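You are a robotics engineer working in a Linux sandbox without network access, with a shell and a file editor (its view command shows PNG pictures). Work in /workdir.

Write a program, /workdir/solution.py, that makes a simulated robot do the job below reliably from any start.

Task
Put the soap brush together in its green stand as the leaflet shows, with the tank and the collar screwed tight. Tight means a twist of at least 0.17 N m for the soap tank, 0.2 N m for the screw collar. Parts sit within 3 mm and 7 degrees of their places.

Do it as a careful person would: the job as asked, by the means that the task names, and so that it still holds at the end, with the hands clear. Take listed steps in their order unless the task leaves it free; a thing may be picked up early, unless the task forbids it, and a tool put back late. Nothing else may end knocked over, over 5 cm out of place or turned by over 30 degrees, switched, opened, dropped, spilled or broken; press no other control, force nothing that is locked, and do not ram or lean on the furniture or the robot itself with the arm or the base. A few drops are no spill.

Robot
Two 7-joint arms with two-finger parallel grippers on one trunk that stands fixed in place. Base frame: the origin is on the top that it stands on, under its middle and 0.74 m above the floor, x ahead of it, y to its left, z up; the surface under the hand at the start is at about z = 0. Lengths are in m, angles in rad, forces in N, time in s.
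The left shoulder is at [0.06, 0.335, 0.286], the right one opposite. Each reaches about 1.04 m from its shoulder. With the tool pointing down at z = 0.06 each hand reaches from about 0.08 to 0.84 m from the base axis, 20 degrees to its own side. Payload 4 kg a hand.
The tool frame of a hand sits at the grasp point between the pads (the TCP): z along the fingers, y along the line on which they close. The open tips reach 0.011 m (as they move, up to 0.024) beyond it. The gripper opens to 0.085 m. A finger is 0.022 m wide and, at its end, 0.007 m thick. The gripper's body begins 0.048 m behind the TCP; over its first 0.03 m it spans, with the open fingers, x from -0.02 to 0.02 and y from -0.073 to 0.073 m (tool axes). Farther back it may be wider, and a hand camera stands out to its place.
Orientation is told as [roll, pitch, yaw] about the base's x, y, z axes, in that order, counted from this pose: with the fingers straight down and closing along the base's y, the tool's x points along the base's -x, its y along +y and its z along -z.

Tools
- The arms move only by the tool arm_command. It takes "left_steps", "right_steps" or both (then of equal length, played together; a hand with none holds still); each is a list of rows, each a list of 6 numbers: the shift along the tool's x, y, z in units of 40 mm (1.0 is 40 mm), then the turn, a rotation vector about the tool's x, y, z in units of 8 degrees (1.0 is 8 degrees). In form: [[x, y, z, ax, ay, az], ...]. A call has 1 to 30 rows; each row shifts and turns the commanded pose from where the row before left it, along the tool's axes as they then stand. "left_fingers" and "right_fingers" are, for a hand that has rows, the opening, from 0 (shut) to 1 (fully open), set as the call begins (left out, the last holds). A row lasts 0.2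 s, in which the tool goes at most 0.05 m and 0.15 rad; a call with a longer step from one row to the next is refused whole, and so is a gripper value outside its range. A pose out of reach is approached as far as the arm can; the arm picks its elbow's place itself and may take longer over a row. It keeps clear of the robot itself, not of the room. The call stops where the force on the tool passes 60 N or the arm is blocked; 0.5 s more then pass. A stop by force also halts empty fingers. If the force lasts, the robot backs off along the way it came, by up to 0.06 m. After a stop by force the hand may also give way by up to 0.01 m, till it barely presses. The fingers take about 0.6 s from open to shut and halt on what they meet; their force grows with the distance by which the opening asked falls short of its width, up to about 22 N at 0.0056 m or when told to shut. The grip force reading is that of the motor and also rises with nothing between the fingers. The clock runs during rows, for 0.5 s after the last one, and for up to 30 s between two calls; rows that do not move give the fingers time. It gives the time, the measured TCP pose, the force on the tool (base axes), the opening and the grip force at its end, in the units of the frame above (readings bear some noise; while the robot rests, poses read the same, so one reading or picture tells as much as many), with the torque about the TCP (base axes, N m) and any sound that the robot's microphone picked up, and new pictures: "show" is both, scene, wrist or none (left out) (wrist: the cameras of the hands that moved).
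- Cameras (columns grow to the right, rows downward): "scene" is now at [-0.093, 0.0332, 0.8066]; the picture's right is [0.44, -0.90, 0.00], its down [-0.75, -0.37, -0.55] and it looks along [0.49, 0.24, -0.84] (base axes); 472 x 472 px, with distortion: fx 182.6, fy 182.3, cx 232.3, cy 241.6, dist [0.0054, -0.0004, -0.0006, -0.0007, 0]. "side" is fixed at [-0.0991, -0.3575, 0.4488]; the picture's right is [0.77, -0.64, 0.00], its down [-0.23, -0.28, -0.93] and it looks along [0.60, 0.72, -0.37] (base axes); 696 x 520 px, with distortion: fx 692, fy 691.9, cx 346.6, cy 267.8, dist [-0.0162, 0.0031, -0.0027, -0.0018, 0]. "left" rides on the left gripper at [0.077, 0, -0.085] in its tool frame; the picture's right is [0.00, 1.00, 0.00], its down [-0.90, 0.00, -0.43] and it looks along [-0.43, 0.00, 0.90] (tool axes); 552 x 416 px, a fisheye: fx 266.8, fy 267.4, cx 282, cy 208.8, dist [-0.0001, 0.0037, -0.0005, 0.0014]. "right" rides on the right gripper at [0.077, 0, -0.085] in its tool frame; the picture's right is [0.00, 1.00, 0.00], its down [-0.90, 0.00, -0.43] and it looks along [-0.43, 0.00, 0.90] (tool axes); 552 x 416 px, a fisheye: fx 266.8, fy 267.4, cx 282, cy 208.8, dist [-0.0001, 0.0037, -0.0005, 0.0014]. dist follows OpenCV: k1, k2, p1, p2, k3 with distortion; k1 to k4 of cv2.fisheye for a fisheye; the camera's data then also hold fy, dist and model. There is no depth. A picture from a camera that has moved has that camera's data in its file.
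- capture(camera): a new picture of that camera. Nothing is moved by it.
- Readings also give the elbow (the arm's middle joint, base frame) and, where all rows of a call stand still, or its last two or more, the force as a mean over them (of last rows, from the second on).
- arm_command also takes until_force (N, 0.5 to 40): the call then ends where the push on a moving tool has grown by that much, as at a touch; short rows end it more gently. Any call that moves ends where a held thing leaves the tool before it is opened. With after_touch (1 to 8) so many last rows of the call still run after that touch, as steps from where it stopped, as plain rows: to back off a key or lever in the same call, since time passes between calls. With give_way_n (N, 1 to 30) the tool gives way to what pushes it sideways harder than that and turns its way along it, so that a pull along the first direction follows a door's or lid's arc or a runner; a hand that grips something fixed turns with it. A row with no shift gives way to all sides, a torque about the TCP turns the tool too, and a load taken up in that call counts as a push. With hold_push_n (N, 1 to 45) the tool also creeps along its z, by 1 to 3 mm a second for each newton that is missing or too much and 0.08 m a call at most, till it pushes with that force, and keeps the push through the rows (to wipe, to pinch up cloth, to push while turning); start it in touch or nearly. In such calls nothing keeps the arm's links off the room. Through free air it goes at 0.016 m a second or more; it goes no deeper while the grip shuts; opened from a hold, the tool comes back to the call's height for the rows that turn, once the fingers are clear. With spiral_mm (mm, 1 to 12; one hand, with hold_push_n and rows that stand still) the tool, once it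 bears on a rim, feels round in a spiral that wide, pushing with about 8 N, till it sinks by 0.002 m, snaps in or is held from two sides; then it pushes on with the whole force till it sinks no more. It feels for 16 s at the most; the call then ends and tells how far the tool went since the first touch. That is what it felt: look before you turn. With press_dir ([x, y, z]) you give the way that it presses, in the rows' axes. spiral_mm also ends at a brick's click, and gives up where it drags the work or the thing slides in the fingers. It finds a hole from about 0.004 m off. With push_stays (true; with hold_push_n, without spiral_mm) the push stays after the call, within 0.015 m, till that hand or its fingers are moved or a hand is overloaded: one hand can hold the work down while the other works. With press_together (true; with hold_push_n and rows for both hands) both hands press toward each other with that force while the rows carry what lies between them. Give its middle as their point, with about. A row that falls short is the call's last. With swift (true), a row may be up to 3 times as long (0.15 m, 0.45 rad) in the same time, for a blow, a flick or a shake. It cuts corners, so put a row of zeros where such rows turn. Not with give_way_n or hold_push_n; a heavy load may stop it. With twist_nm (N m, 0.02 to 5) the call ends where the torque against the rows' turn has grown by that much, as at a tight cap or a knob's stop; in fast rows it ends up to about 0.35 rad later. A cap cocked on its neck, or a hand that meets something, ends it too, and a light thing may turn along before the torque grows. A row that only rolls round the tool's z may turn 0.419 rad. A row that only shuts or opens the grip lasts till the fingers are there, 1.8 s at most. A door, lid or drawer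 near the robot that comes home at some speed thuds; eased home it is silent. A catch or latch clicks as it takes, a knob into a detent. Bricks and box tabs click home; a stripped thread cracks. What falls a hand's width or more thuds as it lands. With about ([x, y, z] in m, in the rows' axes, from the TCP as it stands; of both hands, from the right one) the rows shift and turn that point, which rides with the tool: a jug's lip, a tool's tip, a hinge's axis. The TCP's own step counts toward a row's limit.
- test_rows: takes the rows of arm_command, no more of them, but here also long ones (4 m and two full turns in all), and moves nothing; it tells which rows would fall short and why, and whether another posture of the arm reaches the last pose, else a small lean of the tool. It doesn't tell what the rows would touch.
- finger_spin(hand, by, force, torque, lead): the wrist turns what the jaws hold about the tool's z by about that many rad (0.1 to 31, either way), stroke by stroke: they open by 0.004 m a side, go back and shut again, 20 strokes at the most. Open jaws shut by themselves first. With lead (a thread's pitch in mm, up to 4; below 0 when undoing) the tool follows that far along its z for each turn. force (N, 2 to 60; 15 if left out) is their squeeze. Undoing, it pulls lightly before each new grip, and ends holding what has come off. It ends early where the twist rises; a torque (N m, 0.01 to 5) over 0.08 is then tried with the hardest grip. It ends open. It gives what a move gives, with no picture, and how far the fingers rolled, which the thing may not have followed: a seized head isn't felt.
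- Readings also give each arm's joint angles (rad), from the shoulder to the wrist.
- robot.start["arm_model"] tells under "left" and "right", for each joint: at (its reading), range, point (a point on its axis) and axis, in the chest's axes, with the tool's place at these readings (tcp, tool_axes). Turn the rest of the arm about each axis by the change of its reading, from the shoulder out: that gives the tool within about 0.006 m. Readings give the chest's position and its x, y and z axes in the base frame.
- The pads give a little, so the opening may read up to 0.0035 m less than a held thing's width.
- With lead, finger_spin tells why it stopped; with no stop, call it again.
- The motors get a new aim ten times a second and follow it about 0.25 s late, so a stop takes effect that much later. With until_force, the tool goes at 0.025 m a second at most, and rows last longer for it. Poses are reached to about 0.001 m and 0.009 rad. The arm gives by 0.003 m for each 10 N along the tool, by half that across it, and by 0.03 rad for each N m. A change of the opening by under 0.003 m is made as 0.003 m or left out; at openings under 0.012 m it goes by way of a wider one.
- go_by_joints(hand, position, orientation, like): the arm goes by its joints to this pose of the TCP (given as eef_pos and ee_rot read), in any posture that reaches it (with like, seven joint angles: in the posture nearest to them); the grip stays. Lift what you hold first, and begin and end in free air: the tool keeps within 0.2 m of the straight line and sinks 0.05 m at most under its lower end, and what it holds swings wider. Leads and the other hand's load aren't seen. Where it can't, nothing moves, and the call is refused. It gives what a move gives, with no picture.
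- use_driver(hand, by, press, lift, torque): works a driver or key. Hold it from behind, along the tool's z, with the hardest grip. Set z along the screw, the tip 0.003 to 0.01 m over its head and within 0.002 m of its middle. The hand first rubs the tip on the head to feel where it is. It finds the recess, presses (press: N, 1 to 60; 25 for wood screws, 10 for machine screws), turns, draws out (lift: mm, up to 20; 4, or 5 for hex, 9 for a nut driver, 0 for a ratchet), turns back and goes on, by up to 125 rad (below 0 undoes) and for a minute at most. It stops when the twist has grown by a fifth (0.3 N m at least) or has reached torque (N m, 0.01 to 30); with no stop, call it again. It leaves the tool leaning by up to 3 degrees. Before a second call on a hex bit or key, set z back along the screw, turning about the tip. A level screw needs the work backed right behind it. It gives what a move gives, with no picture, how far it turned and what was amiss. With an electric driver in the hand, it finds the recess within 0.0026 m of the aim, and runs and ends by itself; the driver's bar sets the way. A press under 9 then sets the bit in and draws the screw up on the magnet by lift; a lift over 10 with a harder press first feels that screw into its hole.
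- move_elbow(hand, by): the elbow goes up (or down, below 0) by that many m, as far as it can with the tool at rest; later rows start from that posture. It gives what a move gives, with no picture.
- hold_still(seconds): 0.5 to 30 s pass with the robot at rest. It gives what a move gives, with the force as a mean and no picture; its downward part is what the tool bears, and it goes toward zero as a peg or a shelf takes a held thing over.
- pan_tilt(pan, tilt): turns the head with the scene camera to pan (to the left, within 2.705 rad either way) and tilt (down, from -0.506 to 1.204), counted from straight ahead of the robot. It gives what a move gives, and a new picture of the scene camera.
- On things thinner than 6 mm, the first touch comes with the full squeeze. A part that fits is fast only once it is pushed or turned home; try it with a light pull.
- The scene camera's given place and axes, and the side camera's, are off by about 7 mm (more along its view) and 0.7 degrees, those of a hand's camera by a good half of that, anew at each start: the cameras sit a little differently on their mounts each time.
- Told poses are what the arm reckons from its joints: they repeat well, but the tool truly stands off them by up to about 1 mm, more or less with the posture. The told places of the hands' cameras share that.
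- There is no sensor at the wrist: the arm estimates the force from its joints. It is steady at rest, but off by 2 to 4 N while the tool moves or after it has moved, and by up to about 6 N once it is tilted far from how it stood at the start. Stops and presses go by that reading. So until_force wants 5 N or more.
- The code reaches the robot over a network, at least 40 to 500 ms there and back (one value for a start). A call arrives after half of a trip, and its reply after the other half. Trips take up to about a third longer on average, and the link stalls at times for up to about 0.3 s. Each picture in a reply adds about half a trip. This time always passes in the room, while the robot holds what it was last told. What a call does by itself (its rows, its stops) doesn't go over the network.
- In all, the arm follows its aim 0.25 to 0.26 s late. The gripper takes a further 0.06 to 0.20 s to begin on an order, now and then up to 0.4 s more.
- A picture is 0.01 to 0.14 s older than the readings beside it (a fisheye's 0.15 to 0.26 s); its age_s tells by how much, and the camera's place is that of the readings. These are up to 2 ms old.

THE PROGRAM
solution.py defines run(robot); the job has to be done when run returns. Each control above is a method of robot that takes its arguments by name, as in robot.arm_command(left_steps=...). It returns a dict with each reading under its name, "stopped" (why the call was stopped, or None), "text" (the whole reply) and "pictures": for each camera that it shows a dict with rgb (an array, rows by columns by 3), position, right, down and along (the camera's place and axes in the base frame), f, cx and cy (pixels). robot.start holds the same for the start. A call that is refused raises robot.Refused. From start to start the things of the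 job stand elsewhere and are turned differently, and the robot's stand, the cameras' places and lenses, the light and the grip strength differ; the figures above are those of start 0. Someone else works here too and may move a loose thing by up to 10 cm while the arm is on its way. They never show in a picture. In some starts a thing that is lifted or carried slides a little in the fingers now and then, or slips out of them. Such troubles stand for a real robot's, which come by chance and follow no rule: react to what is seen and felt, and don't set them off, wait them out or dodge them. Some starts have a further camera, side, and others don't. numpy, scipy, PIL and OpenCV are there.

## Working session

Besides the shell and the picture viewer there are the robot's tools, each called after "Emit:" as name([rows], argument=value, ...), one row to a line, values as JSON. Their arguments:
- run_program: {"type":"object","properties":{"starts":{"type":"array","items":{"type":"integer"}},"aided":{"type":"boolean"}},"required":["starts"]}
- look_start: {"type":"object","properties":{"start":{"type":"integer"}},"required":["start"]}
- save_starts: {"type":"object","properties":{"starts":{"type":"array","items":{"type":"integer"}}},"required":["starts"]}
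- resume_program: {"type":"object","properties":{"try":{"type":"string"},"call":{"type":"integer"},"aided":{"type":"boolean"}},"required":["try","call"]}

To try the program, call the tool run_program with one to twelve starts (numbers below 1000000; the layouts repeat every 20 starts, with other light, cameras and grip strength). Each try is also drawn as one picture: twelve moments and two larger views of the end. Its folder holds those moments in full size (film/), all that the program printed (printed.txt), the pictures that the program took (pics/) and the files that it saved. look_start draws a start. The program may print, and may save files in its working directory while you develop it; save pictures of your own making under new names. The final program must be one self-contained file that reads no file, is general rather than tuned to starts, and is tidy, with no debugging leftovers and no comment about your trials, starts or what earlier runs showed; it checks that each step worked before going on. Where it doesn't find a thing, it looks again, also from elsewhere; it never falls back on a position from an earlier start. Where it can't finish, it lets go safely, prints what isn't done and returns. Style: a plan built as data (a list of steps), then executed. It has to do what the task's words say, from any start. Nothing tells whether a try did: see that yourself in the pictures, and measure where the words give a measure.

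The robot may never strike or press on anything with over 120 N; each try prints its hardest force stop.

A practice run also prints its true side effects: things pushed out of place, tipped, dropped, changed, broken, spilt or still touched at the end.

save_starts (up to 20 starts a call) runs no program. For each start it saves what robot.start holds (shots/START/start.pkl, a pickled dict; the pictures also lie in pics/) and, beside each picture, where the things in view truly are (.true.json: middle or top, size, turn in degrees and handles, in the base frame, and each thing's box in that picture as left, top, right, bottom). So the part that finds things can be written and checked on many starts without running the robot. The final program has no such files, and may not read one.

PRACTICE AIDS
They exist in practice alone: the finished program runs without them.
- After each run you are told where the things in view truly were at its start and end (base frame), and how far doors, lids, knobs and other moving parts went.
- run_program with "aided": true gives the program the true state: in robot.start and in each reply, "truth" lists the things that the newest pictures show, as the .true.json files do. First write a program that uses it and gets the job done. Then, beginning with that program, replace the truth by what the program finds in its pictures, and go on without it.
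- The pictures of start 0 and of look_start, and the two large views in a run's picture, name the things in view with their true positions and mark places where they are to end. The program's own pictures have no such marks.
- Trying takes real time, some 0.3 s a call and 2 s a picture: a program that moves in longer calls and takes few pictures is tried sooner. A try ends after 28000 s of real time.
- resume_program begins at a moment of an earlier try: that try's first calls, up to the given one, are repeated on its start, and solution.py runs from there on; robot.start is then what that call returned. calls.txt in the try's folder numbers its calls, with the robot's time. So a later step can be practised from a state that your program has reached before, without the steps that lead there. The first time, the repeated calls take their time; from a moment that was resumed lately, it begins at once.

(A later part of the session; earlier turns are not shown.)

Emit:
run_program(starts=[0,1,2,4,5,7,8,10,12,14,15,17], aided=true)

```text
start 0: the program ran to its end; ended at 63 s after 23 calls; force stops 0; side effects: none; picture: runs/020_start0/film.png
truly, at the start (base frame, m): brush stand middle [0.35, 0.363, 0.011], turned 145.0 degrees; bristle head middle [0.213, 0.323, 0.019], turned 25.0 degrees; soap valve middle [0.331, 0.054, 0.013], turned -149.0 degrees; pump spring middle [0.197, 0.191, 0.013], turned 69.0 degrees; pump piston middle [0.44, 0.313, 0.014], turned -111.0 degrees; pump button middle [0.383, 0.204, 0.01], turned 48.0 degrees; soap tank middle [0.409, 0.106, 0.026], turned -127.0 degrees; screw collar middle [0.305, 0.244, 0.007], turned -36.0 degrees; caddy divider middle [0.328, -0.143, 0.081], turned 0.0 degrees; salami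 slice middle [0.329, 0.56, 0.021], turned -90.0 degrees; olive slice middle [0.411, 0.56, 0.021], turned -90.0 degrees; plate hoop middle [0.328, -0.173, 0.052], turned -90.0 degrees; serving board middle [0.429, 0.56, 0.005], turned -90.0 degrees; leaflet middle [0.612, 0.195, 0.133], turned -88.0 degrees; pesto dip middle [0.534, 0.525, 0.024], turned -90.0 degrees; garlic dip middle [0.494, 0.595, 0.024], turned -90.0 degrees
truly, at the end (base frame, m): brush stand middle [0.35, 0.363, 0.011], turned 145.0 degrees; bristle head middle [0.213, 0.323, 0.019], turned 25.0 degrees; soap valve middle [0.331, 0.054, 0.013], turned -149.0 degrees; pump spring middle [0.197, 0.191, 0.013], turned 69.0 degrees; pump piston middle [0.44, 0.313, 0.014], turned -111.0 degrees; pump button middle [0.383, 0.204, 0.01], turned 48.0 degrees; soap tank middle [0.409, 0.106, 0.026], turned -127.0 degrees; screw collar middle [0.305, 0.244, 0.007], turned -36.0 degrees; drainer base middle [0.373, -0.525, 0.016], turned -90.0 degrees; leaflet middle [0.612, 0.195, 0.133], turned -88.0 degrees; plate hoop middle [0.328, -0.323, 0.052], turned -90.0 degrees; plate hoop middle [0.328, -0.293, 0.052], turned -90.0 degrees; leaflet middle [0.637, -0.525, 0.133], turned -90.0 degrees; caddy divider middle [0.328, -0.143, 0.081], turned 0.0 degrees; plate hoop middle [0.328, -0.263, 0.052], turned -90.0 degrees; long rail middle [0.226, -0.36, 0.005], turned -90.0 degrees
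left [0.29, 0.61, 0.34] 0.87 [ 0.2  0.2 -0.5] [-0.01  0.   -0.   -0.   -0.    0.    0.  ] 9.4 None
right [0.5, -0.12, 0.33] 0.0 [0.1 0.1 0.3] [ 0.01 -0.    0.03  0.   -0.01 -0.    0.01] 18.1 None
right [0.32, -0.05, 0.3] -0.9 [-0.3  0.1 -0.3] [ 0.03 -0.    0.03  0.   -0.   -0.    0.  ] 23.0 None
right [0.33, 0.1, 0.3] 1.57 [-0.1 -0.1  0.2] [-0.03  0.   -0.05  0.    0.02 -0.   -0.02] 30.8 None
right [0.25, 0.05, 0.3] 2.9 [ 0.  -0.3 -0.5] [-0.04 -0.   -0.05  0.    0.02 -0.01 -0.01] 35.5 None
right [0.355, -0.54, 0.34] -0.6 [-0.6  0.  -0.6] [ 0.01  0.    0.01  0.   -0.    0.    0.01] 43.6 None
left [0.5, 0.36, 0.33] 0.0 [ 0.4 -0.5 -0.6] [-0.   -0.   -0.    0.    0.   -0.01 -0.  ] 48.0 None
left [0.36, 0.33, 0.3] 1.3 [0.4 0.2 0.4] [ 0.08 -0.    0.08  0.   -0.   -0.    0.01] 53.1 None
left [0.5, 0.12, 0.33] 0.0 [-0.3  0.  -0.3] [-0.01  0.   -0.02  0.    0.01  0.   -0.01] 56.8 None
left [0.33, 0.17, 0.3] -1.57 [ 0.2 -0.4  0.4] [-0.13  0.   -0.13 -0.    0.   -0.   -0.01] 62.2 None

start 1: the program ran to its end; ended at 65 s after 23 calls; force stops 0; side effects: none; picture: runs/020_start1/film.png
truly, at the start (base frame, m): brush stand middle [0.356, 0.03, 0.011], turned 89.0 degrees; bristle head middle [0.363, 0.286, 0.019], turned 152.0 degrees; soap valve middle [0.434, 0.127, 0.013], turned -74.0 degrees; pump spring middle [0.233, 0.137, 0.013], turned -22.0 degrees; pump piston middle [0.391, 0.127, 0.014], turned 34.0 degrees; pump button middle [0.264, 0.062, 0.01], turned -56.0 degrees; soap tank middle [0.199, -0.014, 0.026], turned 46.0 degrees; screw collar middle [0.397, -0.071, 0.007], turned -70.0 degrees; caddy divider middle [0.328, -0.193, 0.081], turned 0.0 degrees; plate hoop middle [0.328, -0.223, 0.052], turned -90.0 degrees; plate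 hoop middle [0.328, -0.253, 0.052], turned -90.0 degrees; plate hoop middle [0.328, -0.283, 0.052], turned -90.0 degrees; leaflet middle [0.611, 0.09, 0.133], turned -89.0 degrees; plate hoop middle [0.328, -0.313, 0.052], turned -90.0 degrees; short rail middle [0.458, -0.285, 0.005], turned -90.0 degrees; short rail middle [0.51, -0.285, 0.005], turned -90.0 degrees
truly, at the end (base frame, m): brush stand middle [0.356, 0.03, 0.011], turned 89.0 degrees; bristle head middle [0.363, 0.286, 0.019], turned 152.0 degrees; soap valve middle [0.434, 0.127, 0.013], turned -74.0 degrees; pump spring middle [0.233, 0.137, 0.013], turned -22.0 degrees; pump piston middle [0.391, 0.127, 0.014], turned 34.0 degrees; pump button middle [0.264, 0.062, 0.01], turned -56.0 degrees; soap tank middle [0.199, -0.014, 0.026], turned 46.0 degrees; screw collar middle [0.397, -0.071, 0.007], turned -70.0 degrees; plate hoop middle [0.328, -0.373, 0.052], turned -90.0 degrees; drainer base middle [0.373, -0.575, 0.016], turned -90.0 degrees; plate hoop middle [0.328, -0.343, 0.052], turned -90.0 degrees; leaflet middle [0.611, 0.09, 0.133], turned -89.0 degrees; plate hoop middle [0.328, -0.313, 0.052], turned -90.0 degrees; leaflet middle [0.637, -0.575, 0.133], turned -90.0 degrees; plate hoop middle [0.328, -0.283, 0.052], turned -90.0 degrees; long rail middle [0.226, -0.41, 0.005], turned -90.0 degrees
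left [0.29, 0.61, 0.34] 0.87 [-0.2 -0.6 -0.3] [-0.05  0.   -0.05  0.    0.01 -0.   -0.  ] 9.2 None
right [0.5, -0.12, 0.33] 0.0 [-0.3 -0.1  0.2] [ 0.01  0.    0.02 -0.   -0.01  0.01  0.01] 18.4 None
right [0.32, -0.05, 0.3] -0.9 [-0.3  0.4  0.1] [ 0.03 -0.    0.03  0.   -0.   -0.    0.  ] 23.5 None
right [0.33, 0.1, 0.3] 1.57 [ 0.1  0.  -0.2] [-0.02  0.   -0.04 -0.    0.02 -0.   -0.02] 31.4 None
right [0.25, 0.05, 0.3] 2.9 [ 0.3 -0.4 -0.1] [-0.03 -0.   -0.04 -0.    0.01 -0.   -0.01] 36.4 None
right [0.355, -0.54, 0.34] -0.6 [-0.1  0.4 -0.2] [ 0.03 -0.    0.04  0.   -0.01  0.    0.01] 44.9 None
left [0.5, 0.36, 0.33] 0.0 [ 0.4 -0.5 -0.1] [-0.  0. -0. -0. -0.  0.  0.] 49.5 None
left [0.36, 0.33, 0.3] 1.3 [-0.3 -0.3  0.7] [ 0.04 -0.    0.03  0.    0.   -0.   -0.01] 54.8 None
left [0.5, 0.12, 0.33] 0.0 [ 0.3 -0.2  0.6] [-0.02  0.   -0.03 -0.    0.01  0.   -0.01] 58.7 None
left [0.33, 0.17, 0.3] -1.57 [0.2 0.1 0.3] [-0.07  0.   -0.06 -0.   -0.    0.    0.  ] 64.4 None

start 2: the program ran to its end; ended at 65 s after 22 calls; force stops 0; side effects: none; picture: runs/020_start2/film.png
truly, at the start (base frame, m): brush stand middle [0.22, 0.286, 0.011], turned 130.0 degrees; bristle head middle [0.313, 0.113, 0.019], turned 70.0 degrees; soap valve middle [0.326, 0.222, 0.013], turned 168.0 degrees; pump spring middle [0.458, 0.253, 0.013], turned 158.0 degrees; pump piston middle [0.358, 0.029, 0.014], turned 142.0 degrees; pump button middle [0.228, 0.045, 0.01], turned 50.0 degrees; soap tank middle [0.418, 0.143, 0.026], turned -173.0 degrees; screw collar middle [0.245, -0.106, 0.007], turned -90.0 degrees; olive slice middle [0.411, 0.51, 0.021], turned -90.0 degrees; salami slice middle [0.329, 0.51, 0.021], turned -90.0 degrees; serving board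 middle [0.429, 0.51, 0.005], turned -90.0 degrees; garlic dip middle [0.494, 0.545, 0.024], turned -90.0 degrees; pesto dip middle [0.534, 0.475, 0.024], turned -90.0 degrees; caddy divider middle [0.328, -0.193, 0.081], turned 0.0 degrees; leaflet middle [0.633, 0.114, 0.133], turned -90.0 degrees; plate hoop middle [0.328, -0.223, 0.052], turned -90.0 degrees
truly, at the end (base frame, m): brush stand middle [0.22, 0.286, 0.011], turned 130.0 degrees; bristle head middle [0.313, 0.113, 0.019], turned 70.0 degrees; soap valve middle [0.326, 0.222, 0.013], turned 168.0 degrees; pump spring middle [0.458, 0.253, 0.013], turned 158.0 degrees; pump piston middle [0.358, 0.029, 0.014], turned 142.0 degrees; pump button middle [0.228, 0.045, 0.01], turned 50.0 degrees; soap tank middle [0.418, 0.143, 0.026], turned -173.0 degrees; screw collar middle [0.245, -0.106, 0.007], turned -90.0 degrees; plate hoop middle [0.328, -0.373, 0.052], turned -90.0 degrees; drainer base middle [0.373, -0.575, 0.016], turned -90.0 degrees; plate hoop middle [0.328, -0.343, 0.052], turned -90.0 degrees; plate hoop middle [0.328, -0.313, 0.052], turned -90.0 degrees; leaflet middle [0.633, 0.114, 0.133], turned -90.0 degrees; leaflet middle [0.637, -0.575, 0.133], turned -90.0 degrees; plate hoop middle [0.328, -0.283, 0.052], turned -90.0 degrees; long rail middle [0.226, -0.41, 0.005], turned -90.0 degrees
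left [0.29, 0.61, 0.34] 0.87 [ 0.2  0.5 -0.1] [ 0.06 -0.    0.07  0.   -0.01 -0.    0.01] 9.3 None
right [0.5, -0.12, 0.33] 0.0 [ 0.2 -0.2  0.2] [ 0. -0.  0.  0. -0. -0.  0.] 18.2 None
right [0.32, -0.05, 0.3] -0.9 [-0.4  0.5  0.3] [ 0.01 -0.    0.01  0.   -0.    0.   -0.  ] 23.5 None
right [0.33, 0.1, 0.3] 1.57 [ 0.1 -0.1  0.1] [-0.02  0.   -0.04 -0.01  0.02  0.   -0.02] 31.5 None
right [0.25, 0.05, 0.3] 2.9 [-0.4  0.1 -0.2] [-0.04 -0.   -0.05  0.    0.01 -0.01 -0.02] 36.7 None
right [0.355, -0.54, 0.34] -0.6 [-0.1  0.  -0.1] [ 0.01 -0.    0.02  0.   -0.01 -0.    0.01] 45.3 None
left [0.5, 0.36, 0.33] 0.0 [ 0.5 -0.5  0.2] [ 0.    0.   -0.   -0.01  0.    0.01 -0.  ] 49.0 None
left [0.36, 0.33, 0.3] 1.3 [-0.1  0.1  0.4] [ 0.02 -0.    0.02  0.   -0.   -0.    0.  ] 54.4 None
left [0.5, 0.12, 0.33] 0.0 [-0.6 -0.4 -0.4] [-0.01  0.   -0.02  0.    0.01 -0.   -0.01] 58.4 None
left [0.33, 0.17, 0.3] -1.57 [ 0.2 -0.1 -0.3] [-0.11  0.01 -0.12 -0.    0.   -0.   -0.01] 64.1 None

start 4: the program ran to its end; ended at 63 s after 22 calls; force stops 0; side effects: none; picture: runs/020_start4/film.png
truly, at the start (base frame, m): brush stand middle [0.27, 0.118, 0.011], turned 27.0 degrees; bristle head middle [0.379, 0.408, 0.019], turned 62.0 degrees; soap valve middle [0.221, 0.345, 0.013], turned -18.0 degrees; pump spring middle [0.156, 0.234, 0.013], turned 108.0 degrees; pump piston middle [0.319, 0.243, 0.014], turned 102.0 degrees; pump button middle [0.361, 0.135, 0.01], turned -84.0 degrees; soap tank middle [0.381, 0.275, 0.026], turned 74.0 degrees; screw collar middle [0.465, 0.099, 0.007], turned 15.0 degrees; olive slice middle [0.411, 0.61, 0.021], turned -90.0 degrees; garlic dip middle [0.494, 0.645, 0.024], turned -90.0 degrees; serving board middle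 [0.429, 0.61, 0.005], turned -90.0 degrees; salami slice middle [0.329, 0.61, 0.021], turned -90.0 degrees; pesto dip middle [0.534, 0.575, 0.024], turned -90.0 degrees; caddy divider middle [0.328, -0.093, 0.081], turned 0.0 degrees; plate hoop middle [0.328, -0.123, 0.052], turned -90.0 degrees; plate hoop middle [0.328, -0.153, 0.052], turned -90.0 degrees
truly, at the end (base frame, m): brush stand middle [0.27, 0.118, 0.011], turned 27.0 degrees; bristle head middle [0.379, 0.408, 0.019], turned 62.0 degrees; soap valve middle [0.221, 0.345, 0.013], turned -18.0 degrees; pump spring middle [0.156, 0.234, 0.013], turned 108.0 degrees; pump piston middle [0.319, 0.243, 0.014], turned 102.0 degrees; pump button middle [0.361, 0.135, 0.01], turned -84.0 degrees; soap tank middle [0.381, 0.275, 0.026], turned 74.0 degrees; screw collar middle [0.465, 0.099, 0.007], turned 15.0 degrees; drainer base middle [0.373, -0.475, 0.016], turned -90.0 degrees; caddy divider middle [0.328, -0.093, 0.081], turned 0.0 degrees; leaflet middle [0.637, 0.21, 0.133], turned -90.0 degrees; plate hoop middle [0.328, -0.123, 0.052], turned -90.0 degrees; leaflet middle [0.637, -0.475, 0.133], turned -90.0 degrees; plate hoop middle [0.328, -0.273, 0.052], turned -90.0 degrees; plate hoop middle [0.328, -0.153, 0.052], turned -90.0 degrees; plate hoop middle [0.328, -0.243, 0.052], turned -90.0 degrees
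left [0.29, 0.61, 0.34] 0.87 [0.1 0.1 0.3] [-0.02  0.   -0.02 -0.    0.    0.   -0.  ] 7.7 None
right [0.5, -0.12, 0.33] 0.0 [-0.1 -0.3  0. ] [ 0.01 -0.    0.01  0.   -0.01 -0.    0.01] 16.5 None
right [0.32, -0.05, 0.3] -0.9 [0.1 0.  0.3] [ 0.01 -0.    0.02  0.   -0.   -0.    0.  ] 21.6 None
right [0.33, 0.1, 0.3] 1.57 [ 0.4  0.  -0.3] [-0.02  0.01 -0.03 -0.01  0.02  0.01 -0.01] 29.5 None
right [0.25, 0.05, 0.3] 2.9 [ 0.5  0.1 -0.1] [-0.05  0.   -0.06 -0.    0.02 -0.   -0.01] 34.5 None
right [0.355, -0.54, 0.34] -0.6 [-0.4 -0.4 -0.6] [ 0.03 -0.    0.04  0.   -0.01 -0.    0.  ] 43.0 None
left [0.5, 0.36, 0.33] 0.0 [ 0.1  0.2 -0.4] [-0. -0.  0.  0.  0. -0. -0.] 47.6 None
left [0.36, 0.33, 0.3] 1.3 [ 0.  -0.2 -0.2] [ 0.03 -0.    0.03  0.    0.   -0.   -0.  ] 53.0 None
left [0.5, 0.12, 0.33] 0.0 [ 0.1 -0.3  0.2] [-0.    0.   -0.   -0.    0.01  0.   -0.  ] 56.8 None
left [0.33, 0.17, 0.3] -1.57 [-0.4 -0.4  0. ] [-0.1  -0.   -0.1  -0.    0.   -0.   -0.01] 62.5 None

start 5: the program ran to its end; ended at 65 s after 23 calls; force stops 0; side effects: none; picture: runs/020_start5/film.png
truly, at the start (base frame, m): brush stand middle [0.194, 0.067, 0.011], turned -75.0 degrees; bristle head middle [0.332, 0.272, 0.019], turned 37.0 degrees; soap valve middle [0.206, 0.195, 0.013], turned 69.0 degrees; pump spring middle [0.376, 0.148, 0.013], turned 133.0 degrees; pump piston middle [0.507, 0.273, 0.014], turned 105.0 degrees; pump button middle [0.475, 0.173, 0.01], turned -105.0 degrees; soap tank middle [0.272, -0.083, 0.026], turned -35.0 degrees; screw collar middle [0.284, 0.16, 0.007], turned -135.0 degrees; caddy divider middle [0.328, -0.193, 0.081], turned 0.0 degrees; pesto dip middle [0.534, 0.475, 0.024], turned -90.0 degrees; garlic dip middle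 [0.494, 0.545, 0.024], turned -90.0 degrees; olive slice middle [0.411, 0.51, 0.021], turned -90.0 degrees; plate hoop middle [0.328, -0.223, 0.052], turned -90.0 degrees; serving board middle [0.429, 0.51, 0.005], turned -90.0 degrees; salami slice middle [0.329, 0.51, 0.021], turned -90.0 degrees; plate hoop middle [0.328, -0.253, 0.052], turned -90.0 degrees
truly, at the end (base frame, m): brush stand middle [0.194, 0.067, 0.011], turned -75.0 degrees; bristle head middle [0.332, 0.272, 0.019], turned 37.0 degrees; soap valve middle [0.206, 0.195, 0.013], turned 69.0 degrees; pump spring middle [0.376, 0.148, 0.013], turned 133.0 degrees; pump piston middle [0.507, 0.273, 0.014], turned 105.0 degrees; pump button middle [0.475, 0.173, 0.01], turned -105.0 degrees; soap tank middle [0.272, -0.083, 0.026], turned -35.0 degrees; screw collar middle [0.284, 0.16, 0.007], turned -135.0 degrees; plate hoop middle [0.328, -0.373, 0.052], turned -90.0 degrees; drainer base middle [0.373, -0.575, 0.016], turned -90.0 degrees; plate hoop middle [0.328, -0.343, 0.052], turned -90.0 degrees; plate hoop middle [0.328, -0.313, 0.052], turned -90.0 degrees; leaflet middle [0.637, 0.11, 0.133], turned -90.0 degrees; leaflet middle [0.637, -0.575, 0.133], turned -90.0 degrees; plate hoop middle [0.328, -0.283, 0.052], turned -90.0 degrees; long rail middle [0.226, -0.41, 0.005], turned -90.0 degrees
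left [0.29, 0.61, 0.34] 0.87 [-0.2 -0.2 -0.4] [-0.01 -0.   -0.    0.   -0.   -0.    0.  ] 9.5 None
right [0.5, -0.12, 0.33] 0.0 [-0.2  0.  -0.4] [ 0.01  0.    0.02  0.   -0.01 -0.    0.01] 18.6 None
right [0.32, -0.05, 0.3] -0.9 [-0.1  0.3  0.3] [ 0.02 -0.    0.02  0.   -0.   -0.    0.01] 23.7 None
right [0.33, 0.1, 0.3] 1.57 [0.  0.3 0.4] [-0.02  0.   -0.04 -0.01  0.02  0.01 -0.02] 31.7 None
right [0.25, 0.05, 0.3] 2.9 [-0.5  0.1  0.1] [-0.04 -0.   -0.06  0.    0.02 -0.   -0.02] 36.7 None
right [0.355, -0.54, 0.34] -0.6 [-0.1 -0.2  0.1] [ 0.    0.    0.01 -0.   -0.    0.    0.  ] 45.2 None
left [0.5, 0.36, 0.33] 0.0 [ 0.4  0.1 -0.1] [ 0.    0.    0.   -0.   -0.    0.01 -0.  ] 49.9 None
left [0.36, 0.33, 0.3] 1.3 [-0.3 -0.3  0. ] [ 0.03 -0.    0.03  0.    0.   -0.    0.  ] 55.3 None
left [0.5, 0.12, 0.33] 0.0 [-0.5 -0.9 -0.9] [-0.    0.   -0.01 -0.    0.    0.   -0.  ] 59.2 None
left [0.33, 0.17, 0.3] -1.57 [-0.3 -0.2 -0.1] [-0.1   0.   -0.1  -0.    0.    0.   -0.01] 64.9 None

start 7: the program ran to its end; ended at 65 s after 23 calls; force stops 0; side effects: none; picture: runs/020_start7/film.png
truly, at the start (base frame, m): brush stand middle [0.151, 0.018, 0.011], turned -176.0 degrees; bristle head middle [0.362, 0.094, 0.019], turned 46.0 degrees; soap valve middle [0.322, 0.285, 0.013], turned -150.0 degrees; pump spring middle [0.448, 0.138, 0.013], turned -73.0 degrees; pump piston middle [0.36, 0.258, 0.014], turned -84.0 degrees; pump button middle [0.277, -0.026, 0.01], turned 101.0 degrees; soap tank middle [0.416, -0.012, 0.026], turned -8.0 degrees; screw collar middle [0.368, 0.187, 0.007], turned -66.0 degrees; caddy divider middle [0.328, -0.193, 0.081], turned 0.0 degrees; pesto dip middle [0.534, 0.475, 0.024], turned -90.0 degrees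; olive slice middle [0.411, 0.51, 0.021], turned -90.0 degrees; plate hoop middle [0.328, -0.223, 0.052], turned -90.0 degrees; garlic dip middle [0.494, 0.545, 0.024], turned -90.0 degrees; serving board middle [0.429, 0.51, 0.005], turned -90.0 degrees; leaflet middle [0.599, 0.064, 0.133], turned -84.0 degrees; plate hoop middle [0.328, -0.253, 0.052], turned -90.0 degrees
truly, at the end (base frame, m): brush stand middle [0.151, 0.018, 0.011], turned -176.0 degrees; bristle head middle [0.362, 0.094, 0.019], turned 46.0 degrees; soap valve middle [0.322, 0.285, 0.013], turned -150.0 degrees; pump spring middle [0.448, 0.138, 0.013], turned -73.0 degrees; pump piston middle [0.36, 0.258, 0.014], turned -84.0 degrees; pump button middle [0.277, -0.026, 0.01], turned 101.0 degrees; soap tank middle [0.416, -0.012, 0.026], turned -8.0 degrees; screw collar middle [0.368, 0.187, 0.007], turned -66.0 degrees; plate hoop middle [0.328, -0.373, 0.052], turned -90.0 degrees; drainer base middle [0.373, -0.575, 0.016], turned -90.0 degrees; plate hoop middle [0.328, -0.343, 0.052], turned -90.0 degrees; leaflet middle [0.599, 0.064, 0.133], turned -84.0 degrees; plate hoop middle [0.328, -0.313, 0.052], turned -90.0 degrees; leaflet middle [0.637, -0.575, 0.133], turned -90.0 degrees; plate hoop middle [0.328, -0.283, 0.052], turned -90.0 degrees; long rail middle [0.226, -0.41, 0.005], turned -90.0 degrees
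left [0.29, 0.61, 0.34] 0.87 [ 0.5 -0.2  0.1] [ 0.01  0.    0.01 -0.   -0.    0.   -0.  ] 9.3 None
right [0.5, -0.12, 0.33] 0.0 [-0.1 -0.2 -0.3] [ 0.01 -0.    0.03  0.   -0.01 -0.    0.01] 18.4 None
right [0.32, -0.05, 0.3] -0.9 [-0.5  0.4 -0.3] [ 0.02 -0.    0.02  0.   -0.   -0.    0.01] 23.4 None
right [0.33, 0.1, 0.3] 1.57 [ 0.5 -0.5 -0.3] [-0.03  0.   -0.05 -0.    0.03  0.   -0.02] 31.4 None
right [0.25, 0.05, 0.3] 2.9 [-0.6  0.3  0. ] [-0.04 -0.   -0.06  0.    0.02 -0.   -0.02] 36.4 None
right [0.355, -0.54, 0.34] -0.6 [0.  0.1 0.4] [ 0.02 -0.    0.02  0.   -0.   -0.    0.  ] 45.1 None
left [0.5, 0.36, 0.33] 0.0 [ 0.2  0.  -0.1] [ 0.    0.   -0.   -0.    0.    0.   -0.01] 49.8 None
left [0.36, 0.33, 0.3] 1.3 [0.  0.2 0.1] [ 0.02 -0.    0.02  0.   -0.   -0.    0.01] 55.1 None
left [0.5, 0.12, 0.33] 0.0 [ 0.4  0.4 -0.5] [-0.01  0.   -0.   -0.   -0.    0.   -0.  ] 59.0 None
left [0.33, 0.17, 0.3] -1.57 [0.2 0.2 0.1] [-0.08 -0.   -0.09 -0.    0.   -0.   -0.01] 64.7 None

start 8: the program ran to its end; ended at 63 s after 22 calls; force stops 0; side effects: none; picture: runs/020_start8/film.png
truly, at the start (base frame, m): brush stand middle [0.163, 0.209, 0.011], turned -77.0 degrees; bristle head middle [0.371, 0.43, 0.019], turned -171.0 degrees; soap valve middle [0.364, 0.199, 0.013], turned 85.0 degrees; pump spring middle [0.467, 0.287, 0.013], turned 158.0 degrees; pump piston middle [0.433, 0.375, 0.014], turned 70.0 degrees; pump button middle [0.19, 0.106, 0.01], turned -101.0 degrees; soap tank middle [0.326, 0.063, 0.026], turned 82.0 degrees; screw collar middle [0.443, 0.142, 0.007], turned 162.0 degrees; garlic dip middle [0.494, 0.645, 0.024], turned -90.0 degrees; olive slice middle [0.411, 0.61, 0.021], turned -90.0 degrees; pesto dip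 middle [0.534, 0.575, 0.024], turned -90.0 degrees; serving board middle [0.429, 0.61, 0.005], turned -90.0 degrees; salami slice middle [0.329, 0.61, 0.021], turned -90.0 degrees; caddy divider middle [0.328, -0.093, 0.081], turned 0.0 degrees; plate hoop middle [0.328, -0.123, 0.052], turned -90.0 degrees; plate hoop middle [0.328, -0.153, 0.052], turned -90.0 degrees
truly, at the end (base frame, m): brush stand middle [0.163, 0.209, 0.011], turned -77.0 degrees; bristle head middle [0.371, 0.43, 0.019], turned -171.0 degrees; soap valve middle [0.364, 0.199, 0.013], turned 85.0 degrees; pump spring middle [0.467, 0.287, 0.013], turned 158.0 degrees; pump piston middle [0.433, 0.375, 0.014], turned 70.0 degrees; pump button middle [0.19, 0.106, 0.01], turned -101.0 degrees; soap tank middle [0.326, 0.063, 0.026], turned 82.0 degrees; screw collar middle [0.443, 0.142, 0.007], turned 162.0 degrees; drainer base middle [0.373, -0.475, 0.016], turned -90.0 degrees; caddy divider middle [0.328, -0.093, 0.081], turned 0.0 degrees; leaflet middle [0.637, 0.21, 0.133], turned -90.0 degrees; plate hoop middle [0.328, -0.123, 0.052], turned -90.0 degrees; leaflet middle [0.637, -0.475, 0.133], turned -90.0 degrees; plate hoop middle [0.328, -0.273, 0.052], turned -90.0 degrees; plate hoop middle [0.328, -0.153, 0.052], turned -90.0 degrees; plate hoop middle [0.328, -0.243, 0.052], turned -90.0 degrees
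left [0.29, 0.61, 0.34] 0.87 [ 0.1  0.5 -0.1] [-0.  0. -0. -0. -0.  0.  0.] 7.8 None
right [0.5, -0.12, 0.33] 0.0 [ 0.5 -0.4  0.1] [ 0.01 -0.    0.03  0.   -0.01 -0.    0.01] 16.6 None
right [0.32, -0.05, 0.3] -0.9 [ 0.3  0.1 -0.2] [ 0.02 -0.    0.03  0.   -0.01 -0.    0.01] 21.6 None
right [0.33, 0.1, 0.3] 1.57 [0.4 0.4 0.2] [-0.03  0.   -0.05 -0.01  0.02  0.   -0.02] 29.5 None
right [0.25, 0.05, 0.3] 2.9 [-0.1 -0.3  0.2] [-0.04 -0.   -0.06  0.    0.02 -0.01 -0.02] 34.4 None
right [0.355, -0.54, 0.34] -0.6 [-0.5  0.1 -0.5] [ 0.   -0.    0.01  0.01 -0.   -0.01  0.  ] 42.9 None
left [0.5, 0.36, 0.33] 0.0 [ 0.1 -0.2  0.4] [-0. -0.  0. -0. -0.  0.  0.] 47.6 None
left [0.36, 0.33, 0.3] 1.3 [-0.2 -0.2  0.1] [ 0.02 -0.    0.02  0.   -0.   -0.    0.  ] 53.0 None
left [0.5, 0.12, 0.33] 0.0 [ 0.4 -0.1 -0.2] [-0.01  0.   -0.02 -0.    0.01  0.   -0.01] 56.9 None
left [0.33, 0.17, 0.3] -1.57 [-0.3  0.4  0.2] [-0.09 -0.   -0.09 -0.    0.   -0.   -0.01] 62.5 None

start 10: the program ran to its end; ended at 61 s after 23 calls; force stops 0; side effects: none; picture: runs/020_start10/film.png
truly, at the start (base frame, m): brush stand middle [0.13, 0.03, 0.011], turned -154.0 degrees; bristle head middle [0.416, 0.122, 0.019], turned -32.0 degrees; soap valve middle [0.456, 0.221, 0.013], turned 148.0 degrees; pump spring middle [0.476, 0.071, 0.013], turned -177.0 degrees; pump piston middle [0.355, -0.059, 0.014], turned 76.0 degrees; pump button middle [0.428, -0.018, 0.01], turned -179.0 degrees; soap tank middle [0.273, -0.045, 0.026], turned 156.0 degrees; screw collar middle [0.247, 0.115, 0.007], turned -80.0 degrees; caddy divider middle [0.328, -0.193, 0.081], turned 0.0 degrees; pesto dip middle [0.534, 0.475, 0.024], turned -90.0 degrees; plate hoop middle [0.328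, -0.223, 0.052], turned -90.0 degrees; olive slice middle [0.411, 0.51, 0.021], turned -90.0 degrees; plate hoop middle [0.328, -0.253, 0.052], turned -90.0 degrees; serving board middle [0.429, 0.51, 0.005], turned -90.0 degrees; salami slice middle [0.329, 0.51, 0.021], turned -90.0 degrees; leaflet middle [0.637, 0.11, 0.133], turned -90.0 degrees
truly, at the end (base frame, m): brush stand middle [0.13, 0.03, 0.011], turned -154.0 degrees; bristle head middle [0.416, 0.122, 0.019], turned -32.0 degrees; soap valve middle [0.456, 0.221, 0.013], turned 148.0 degrees; pump spring middle [0.476, 0.071, 0.013], turned -177.0 degrees; pump piston middle [0.355, -0.059, 0.014], turned 76.0 degrees; pump button middle [0.428, -0.018, 0.01], turned -179.0 degrees; soap tank middle [0.273, -0.045, 0.026], turned 156.0 degrees; screw collar middle [0.247, 0.115, 0.007], turned -80.0 degrees; plate hoop middle [0.328, -0.373, 0.052], turned -90.0 degrees; drainer base middle [0.373, -0.575, 0.016], turned -90.0 degrees; plate hoop middle [0.328, -0.343, 0.052], turned -90.0 degrees; plate hoop middle [0.328, -0.313, 0.052], turned -90.0 degrees; leaflet middle [0.637, 0.11, 0.133], turned -90.0 degrees; leaflet middle [0.637, -0.575, 0.133], turned -90.0 degrees; plate hoop middle [0.328, -0.283, 0.052], turned -90.0 degrees; long rail middle [0.226, -0.41, 0.005], turned -90.0 degrees
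left [0.29, 0.61, 0.34] 0.87 [-0.1 -0.2 -0.1] [-0.04  0.   -0.04  0.    0.   -0.   -0.01] 8.5 None
right [0.5, -0.12, 0.33] 0.0 [-0.3 -0.3  0.5] [ 0.   -0.    0.    0.   -0.   -0.    0.01] 17.7 None
right [0.32, -0.05, 0.3] -0.9 [-0.3 -0.1 -0.4] [ 0.01 -0.    0.01  0.    0.   -0.    0.  ] 22.4 None
right [0.33, 0.1, 0.3] 1.57 [ 0.2 -0.3  0.3] [-0.03  0.   -0.05 -0.    0.02  0.   -0.02] 30.1 None
right [0.25, 0.05, 0.3] 2.9 [0.3 0.3 0.3] [-0.04 -0.   -0.05  0.    0.02 -0.   -0.01] 34.7 None
right [0.355, -0.54, 0.34] -0.6 [-0.6 -0.3 -0.9] [ 0.03 -0.    0.03  0.   -0.   -0.    0.01] 42.6 None
left [0.5, 0.36, 0.33] 0.0 [ 0.5 -0.2  0.2] [-0.    0.   -0.01 -0.01  0.    0.01 -0.01] 46.9 None
left [0.36, 0.33, 0.3] 1.3 [ 0.4 -0.2  0. ] [ 0.08 -0.    0.08  0.   -0.   -0.   -0.  ] 52.1 None
left [0.5, 0.12, 0.33] 0.0 [-0.1 -0.3  0.3] [-0.  0. -0. -0.  0.  0. -0.] 55.7 None
left [0.33, 0.17, 0.3] -1.57 [ 0.   0.1 -0.1] [-0.11  0.   -0.12 -0.    0.   -0.   -0.01] 61.0 None

start 12: the program ran to its end; ended at 59 s after 23 calls; force stops 0; side effects: none; picture: runs/020_start12/film.png
truly, at the start (base frame, m): brush stand middle [0.244, 0.165, 0.011], turned 25.0 degrees; bristle head middle [0.316, 0.287, 0.019], turned 166.0 degrees; soap valve middle [0.249, 0.356, 0.013], turned 57.0 degrees; pump spring middle [0.383, 0.276, 0.013], turned 40.0 degrees; pump piston middle [0.429, 0.277, 0.014], turned -151.0 degrees; pump button middle [0.085, 0.22, 0.01], turned -93.0 degrees; soap tank middle [0.331, 0.041, 0.026], turned 174.0 degrees; screw collar middle [0.359, -0.033, 0.007], turned -17.0 degrees; caddy divider middle [0.278, -0.093, 0.081], turned 0.0 degrees; plate hoop middle [0.278, -0.123, 0.052], turned -90.0 degrees; plate hoop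 middle [0.278, -0.153, 0.052], turned -90.0 degrees; plate hoop middle [0.278, -0.183, 0.052], turned -90.0 degrees; pesto dip middle [0.484, 0.575, 0.024], turned -90.0 degrees; olive slice middle [0.361, 0.61, 0.021], turned -90.0 degrees; leaflet middle [0.578, 0.226, 0.133], turned -92.0 degrees; plate hoop middle [0.278, -0.213, 0.052], turned -90.0 degrees
truly, at the end (base frame, m): brush stand middle [0.244, 0.165, 0.011], turned 25.0 degrees; bristle head middle [0.316, 0.287, 0.019], turned 166.0 degrees; soap valve middle [0.249, 0.356, 0.013], turned 57.0 degrees; pump spring middle [0.383, 0.276, 0.013], turned 40.0 degrees; pump piston middle [0.429, 0.277, 0.014], turned -151.0 degrees; pump button middle [0.085, 0.22, 0.01], turned -93.0 degrees; soap tank middle [0.331, 0.041, 0.026], turned 174.0 degrees; screw collar middle [0.359, -0.033, 0.007], turned -17.0 degrees; leaflet middle [0.578, 0.226, 0.133], turned -92.0 degrees; drainer base middle [0.323, -0.475, 0.016], turned -90.0 degrees; caddy divider middle [0.278, -0.093, 0.081], turned 0.0 degrees; leaflet middle [0.587, -0.475, 0.133], turned -90.0 degrees; plate hoop middle [0.278, -0.123, 0.052], turned -90.0 degrees; plate hoop middle [0.278, -0.273, 0.052], turned -90.0 degrees; plate hoop middle [0.278, -0.153, 0.052], turned -90.0 degrees; plate hoop middle [0.278, -0.243, 0.052], turned -90.0 degrees
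left [0.29, 0.61, 0.34] 0.87 [ 0.  -0.1 -0.4] [-0.04  0.   -0.04 -0.    0.01  0.   -0.01] 7.4 None
right [0.5, -0.12, 0.33] 0.0 [0.1 0.1 0.1] [ 0.  0.  0. -0.  0.  0. -0.] 16.2 None
right [0.32, -0.05, 0.3] -0.9 [-0.2 -0.4  0.1] [-0. -0. -0.  0.  0.  0.  0.] 20.9 None
right [0.33, 0.1, 0.3] 1.57 [-0.1  0.1  0.4] [-0.02  0.   -0.04 -0.01  0.03  0.   -0.02] 28.5 None
right [0.25, 0.05, 0.3] 2.9 [0.  0.  0.1] [-0.05  0.   -0.06 -0.    0.01 -0.   -0.02] 33.1 None
right [0.355, -0.54, 0.34] -0.6 [-0.4  0.  -0.5] [ 0.01 -0.    0.02  0.   -0.   -0.    0.01] 41.0 None
left [0.5, 0.36, 0.33] 0.0 [ 0.3 -0.8  0.1] [-0.    0.   -0.01 -0.    0.01  0.   -0.01] 45.1 None
left [0.36, 0.33, 0.3] 1.3 [ 0.2 -0.2  0.5] [ 0.08 -0.    0.08  0.    0.   -0.   -0.  ] 50.1 None
left [0.5, 0.12, 0.33] 0.0 [ 0.5 -0.4  0.2] [-0.01  0.01 -0.02 -0.01  0.01  0.01 -0.01] 53.7 None
left [0.33, 0.17, 0.3] -1.57 [-0.1 -0.2  0. ] [-0.1   0.   -0.11 -0.    0.01 -0.   -0.01] 59.0 None

start 14: the program ran to its end; ended at 58 s after 22 calls; force stops 0; side effects: none; picture: runs/020_start14/film.png
truly, at the start (base frame, m): brush stand middle [0.217, 0.182, 0.011], turned -4.0 degrees; bristle head middle [0.231, 0.081, 0.019], turned -161.0 degrees; soap valve middle [0.443, 0.158, 0.013], turned -15.0 degrees; pump spring middle [0.299, 0.255, 0.013], turned 177.0 degrees; pump piston middle [0.337, -0.033, 0.014], turned -105.0 degrees; pump button middle [0.3, 0.203, 0.01], turned 115.0 degrees; soap tank middle [0.402, 0.092, 0.026], turned -11.0 degrees; screw collar middle [0.216, -0.107, 0.007], turned 157.0 degrees; pesto dip middle [0.484, 0.475, 0.024], turned -90.0 degrees; garlic dip middle [0.444, 0.545, 0.024], turned -90.0 degrees; olive slice middle [0.361, 0.51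, 0.021], turned -90.0 degrees; serving board middle [0.379, 0.51, 0.005], turned -90.0 degrees; salami slice middle [0.279, 0.51, 0.021], turned -90.0 degrees; caddy divider middle [0.278, -0.193, 0.081], turned 0.0 degrees; leaflet middle [0.574, 0.126, 0.133], turned -90.0 degrees; plate hoop middle [0.278, -0.223, 0.052], turned -90.0 degrees
truly, at the end (base frame, m): brush stand middle [0.217, 0.182, 0.011], turned -4.0 degrees; bristle head middle [0.231, 0.081, 0.019], turned -161.0 degrees; soap valve middle [0.443, 0.158, 0.013], turned -15.0 degrees; pump spring middle [0.299, 0.255, 0.013], turned 177.0 degrees; pump piston middle [0.337, -0.033, 0.014], turned -105.0 degrees; pump button middle [0.3, 0.203, 0.01], turned 115.0 degrees; soap tank middle [0.402, 0.092, 0.026], turned -11.0 degrees; screw collar middle [0.216, -0.107, 0.007], turned 157.0 degrees; leaflet middle [0.574, 0.126, 0.133], turned -90.0 degrees; plate hoop middle [0.278, -0.373, 0.052], turned -90.0 degrees; drainer base middle [0.323, -0.575, 0.016], turned -90.0 degrees; leaflet middle [0.587, -0.575, 0.133], turned -90.0 degrees; plate hoop middle [0.278, -0.343, 0.052], turned -90.0 degrees; plate hoop middle [0.278, -0.313, 0.052], turned -90.0 degrees; plate hoop middle [0.278, -0.283, 0.052], turned -90.0 degrees; long rail middle [0.176, -0.41, 0.005], turned -90.0 degrees
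left [0.29, 0.61, 0.34] 0.87 [0.2 0.4 0. ] [ 0.05 -0.    0.05  0.   -0.01 -0.    0.01] 8.8 None
right [0.5, -0.12, 0.33] 0.0 [-0.1 -0.1 -0.3] [ 0.    0.    0.01 -0.   -0.01  0.    0.  ] 17.6 None
right [0.32, -0.05, 0.3] -0.9 [0.1 0.4 0.2] [ 0.01  0.    0.01 -0.   -0.    0.   -0.  ] 22.1 None
right [0.33, 0.1, 0.3] 1.57 [ 0.5 -0.3 -0.5] [-0.02  0.   -0.04 -0.    0.02 -0.   -0.02] 29.6 None
right [0.25, 0.05, 0.3] 2.9 [ 0.4 -0.1  0.1] [-0.04 -0.   -0.05  0.    0.02 -0.   -0.02] 34.1 None
right [0.355, -0.54, 0.34] -0.6 [-0.1 -0.2  0.4] [ 0.02 -0.    0.03 -0.   -0.01  0.    0.01] 41.5 None
left [0.5, 0.36, 0.33] 0.0 [-0.2 -0.1 -0.3] [ 0.    0.   -0.   -0.    0.    0.01 -0.01] 44.5 None
left [0.36, 0.33, 0.3] 1.3 [-0.1  0.1 -0.3] [ 0.03 -0.    0.02  0.    0.   -0.    0.  ] 49.3 None
left [0.5, 0.12, 0.33] 0.0 [ 0.4 -0.9  0.4] [-0.    0.   -0.01 -0.    0.01 -0.   -0.01] 52.6 None
left [0.33, 0.17, 0.3] -1.57 [-0.1  0.1  0. ] [-0.11 -0.   -0.11  0.    0.   -0.01 -0.  ] 57.7 None

start 15: the program ran to its end; ended at 64 s after 23 calls; force stops 0; side effects: none; picture: runs/020_start15/film.png
truly, at the start (base frame, m): brush stand middle [0.337, -0.042, 0.011], turned -22.0 degrees; bristle head middle [0.296, 0.29, 0.019], turned 111.0 degrees; soap valve middle [0.454, 0.18, 0.013], turned -134.0 degrees; pump spring middle [0.508, 0.182, 0.013], turned 73.0 degrees; pump piston middle [0.288, 0.21, 0.014], turned -166.0 degrees; pump button middle [0.364, 0.168, 0.01], turned 179.0 degrees; soap tank middle [0.367, 0.102, 0.026], turned -18.0 degrees; screw collar middle [0.238, 0.057, 0.007], turned -11.0 degrees; caddy divider middle [0.328, -0.193, 0.081], turned 0.0 degrees; leaflet middle [0.637, 0.11, 0.133], turned -90.0 degrees; plate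 hoop middle [0.328, -0.223, 0.052], turned -90.0 degrees; pesto dip middle [0.534, 0.475, 0.024], turned -90.0 degrees; plate hoop middle [0.328, -0.253, 0.052], turned -90.0 degrees; plate hoop middle [0.328, -0.283, 0.052], turned -90.0 degrees; olive slice middle [0.411, 0.51, 0.021], turned -90.0 degrees; serving board middle [0.429, 0.51, 0.005], turned -90.0 degrees
truly, at the end (base frame, m): brush stand middle [0.337, -0.042, 0.011], turned -22.0 degrees; bristle head middle [0.296, 0.29, 0.019], turned 111.0 degrees; soap valve middle [0.454, 0.18, 0.013], turned -134.0 degrees; pump spring middle [0.508, 0.182, 0.013], turned 73.0 degrees; pump piston middle [0.288, 0.21, 0.014], turned -166.0 degrees; pump button middle [0.364, 0.168, 0.01], turned 179.0 degrees; soap tank middle [0.367, 0.102, 0.026], turned -18.0 degrees; screw collar middle [0.238, 0.057, 0.007], turned -11.0 degrees; plate hoop middle [0.328, -0.373, 0.052], turned -90.0 degrees; drainer base middle [0.373, -0.575, 0.016], turned -90.0 degrees; plate hoop middle [0.328, -0.343, 0.052], turned -90.0 degrees; plate hoop middle [0.328, -0.313, 0.052], turned -90.0 degrees; leaflet middle [0.637, 0.11, 0.133], turned -90.0 degrees; leaflet middle [0.637, -0.575, 0.133], turned -90.0 degrees; plate hoop middle [0.328, -0.283, 0.052], turned -90.0 degrees; long rail middle [0.226, -0.41, 0.005], turned -90.0 degrees
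left [0.29, 0.61, 0.34] 0.87 [-0.2  0.  -0.1] [-0.07  0.   -0.09  0.    0.02 -0.   -0.02] 8.8 None
right [0.5, -0.12, 0.33] 0.0 [-0.3 -0.1  0. ] [ 0.01  0.    0.02  0.   -0.01 -0.    0.01] 18.1 None
right [0.32, -0.05, 0.3] -0.9 [ 0.3 -0.4 -0.2] [ 0.02 -0.    0.03  0.   -0.   -0.    0.01] 23.1 None
right [0.33, 0.1, 0.3] 1.57 [-0.1  0.2 -0.4] [-0.01  0.   -0.03 -0.    0.02  0.   -0.02] 31.0 None
right [0.25, 0.05, 0.3] 2.9 [-0.1  0.3 -0.1] [-0.02  0.   -0.03  0.    0.01 -0.   -0.01] 35.8 None
right [0.355, -0.54, 0.34] -0.6 [-0.3  0.1 -0.1] [-0.01 -0.   -0.    0.   -0.   -0.    0.01] 44.1 None
left [0.5, 0.36, 0.33] 0.0 [ 0.5 -0.3  0. ] [-0.01  0.   -0.01 -0.    0.01  0.   -0.01] 48.8 None
left [0.36, 0.33, 0.3] 1.3 [-0.1 -0.4  0.1] [ 0.07 -0.    0.07  0.    0.   -0.   -0.  ] 54.0 None
left [0.5, 0.12, 0.33] 0.0 [ 0.1 -0.2 -0.3] [-0.    0.01 -0.01 -0.01  0.    0.01 -0.01] 57.8 None
left [0.33, 0.17, 0.3] -1.57 [-0.2  0.2  0.2] [-0.1   0.   -0.11 -0.    0.01 -0.   -0.  ] 63.3 None

start 17: the program ran to its end; ended at 60 s after 25 calls; force stops 0; side effects: none; picture: runs/020_start17/film.png
truly, at the start (base frame, m): brush stand middle [0.462, 0.207, 0.011], turned -2.0 degrees; bristle head middle [0.275, 0.308, 0.019], turned 91.0 degrees; soap valve middle [0.329, 0.091, 0.013], turned 39.0 degrees; pump spring middle [0.275, 0.016, 0.013], turned 145.0 degrees; pump piston middle [0.41, 0.077, 0.014], turned 50.0 degrees; pump button middle [0.339, -0.124, 0.01], turned 47.0 degrees; soap tank middle [0.398, -0.01, 0.026], turned -85.0 degrees; screw collar middle [0.483, 0.121, 0.007], turned -79.0 degrees; caddy divider middle [0.328, -0.193, 0.081], turned 0.0 degrees; plate hoop middle [0.328, -0.223, 0.052], turned -90.0 degrees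; plate hoop middle [0.328, -0.253, 0.052], turned -90.0 degrees; plate hoop middle [0.328, -0.283, 0.052], turned -90.0 degrees; plate hoop middle [0.328, -0.313, 0.052], turned -90.0 degrees; plate hoop middle [0.328, -0.343, 0.052], turned -90.0 degrees; hoop holder middle [0.328, -0.283, 0.026], turned -90.0 degrees; drain bung middle [0.226, -0.22, 0.013], turned -90.0 degrees
truly, at the end (base frame, m): brush stand middle [0.462, 0.207, 0.011], turned -2.0 degrees; bristle head middle [0.275, 0.308, 0.019], turned 91.0 degrees; soap valve middle [0.329, 0.091, 0.013], turned 39.0 degrees; pump spring middle [0.275, 0.016, 0.013], turned 145.0 degrees; pump piston middle [0.41, 0.077, 0.014], turned 50.0 degrees; pump button middle [0.339, -0.124, 0.01], turned 47.0 degrees; soap tank middle [0.398, -0.01, 0.026], turned -85.0 degrees; screw collar middle [0.483, 0.121, 0.007], turned -79.0 degrees; plate hoop middle [0.328, -0.373, 0.052], turned -90.0 degrees; drainer base middle [0.373, -0.575, 0.016], turned -90.0 degrees; plate hoop middle [0.328, -0.343, 0.052], turned -90.0 degrees; plate hoop middle [0.328, -0.313, 0.052], turned -90.0 degrees; leaflet middle [0.637, 0.11, 0.133], turned -90.0 degrees; leaflet middle [0.637, -0.575, 0.133], turned -90.0 degrees; plate hoop middle [0.328, -0.283, 0.052], turned -90.0 degrees; long rail middle [0.226, -0.41, 0.005], turned -90.0 degrees
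left [0.29, 0.61, 0.34] 0.87 [-0.1  0.5 -0.4] [-0.  0. -0. -0. -0.  0. -0.] 10.7 None
right [0.5, -0.12, 0.33] 0.0 [-0.3 -0.3  0.2] [ 0.01  0.    0.02 -0.   -0.01  0.    0.01] 19.6 None
right [0.32, -0.05, 0.3] -0.9 [ 0.5 -0.2  0.2] [ 0.02 -0.    0.02  0.   -0.    0.    0.01] 24.1 None
right [0.33, 0.1, 0.3] 1.57 [ 0.2 -0.1 -0.1] [-0.02  0.   -0.04 -0.    0.02  0.   -0.01] 31.5 None
right [0.25, 0.05, 0.3] 2.9 [ 0.   0.  -0.6] [-0.04 -0.   -0.06  0.    0.02 -0.   -0.02] 35.9 None
right [0.355, -0.54, 0.34] -0.6 [-0.8 -0.7 -0.3] [ 0.02 -0.    0.02  0.   -0.   -0.    0.01] 43.3 None
left [0.5, 0.36, 0.33] 0.0 [ 0.4 -0.5 -0.2] [-0.    0.   -0.01 -0.    0.01  0.   -0.01] 47.1 None
left [0.36, 0.33, 0.3] 1.3 [-0.3 -0.2  0. ] [ 0.08 -0.01  0.08  0.01  0.   -0.    0.  ] 51.9 None
left [0.5, 0.12, 0.33] 0.0 [ 0.3 -0.6  0. ] [ 0.    0.    0.   -0.01 -0.    0.01 -0.  ] 55.1 None
left [0.33, 0.17, 0.3] -1.57 [ 0.1 -0.2  0. ] [-0.11  0.   -0.11 -0.   -0.    0.   -0.  ] 60.2 None
```

```bash
cd /workdir; ls runs | tail -13; cat runs/020_start0/printed.txt; ls runs/020_start0
```

```text
019_start3
020_start0
020_start1
020_start10
020_start12
020_start14
020_start15
020_start17
020_start2
020_start4
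020_start5
020_start7
020_start8
left [0.29, 0.61, 0.34] 0.87 [ 0.2  0.2 -0.5] [-0.01  0.   -0.   -0.   -0.    0.    0.  ] 9.4 None
right [0.5, -0.12, 0.33] 0.0 [0.1 0.1 0.3] [ 0.01 -0.    0.03  0.   -0.01 -0.    0.01] 18.1 None
right [0.32, -0.05, 0.3] -0.9 [-0.3  0.1 -0.3] [ 0.03 -0.    0.03  0.   -0.   -0.    0.  ] 23.0 None
right [0.33, 0.1, 0.3] 1.57 [-0.1 -0.1  0.2] [-0.03  0.   -0.05  0.    0.02 -0.   -0.02] 30.8 None
right [0.25, 0.05, 0.3] 2.9 [ 0.  -0.3 -0.5] [-0.04 -0.   -0.05  0.    0.02 -0.01 -0.01] 35.5 None
right [0.355, -0.54, 0.34] -0.6 [-0.6  0.  -0.6] [ 0.01  0.    0.01  0.   -0.    0.    0.01] 43.6 None
left [0.5, 0.36, 0.33] 0.0 [ 0.4 -0.5 -0.6] [-0.   -0.   -0.    0.    0.   -0.01 -0.  ] 48.0 None
left [0.36, 0.33, 0.3] 1.3 [0.4 0.2 0.4] [ 0.08 -0.    0.08  0.   -0.   -0.    0.01] 53.1 None
left [0.5, 0.12, 0.33] 0.0 [-0.3  0.  -0.3] [-0.01  0.   -0.02  0.    0.01  0.   -0.01] 56.8 None
left [0.33, 0.17, 0.3] -1.57 [ 0.2 -0.4  0.4] [-0.13  0.   -0.13 -0.    0.   -0.   -0.01] 62.2 None
calls.txt
film
film.png
pics
printed.txt
solution.py
survey.pkl
```

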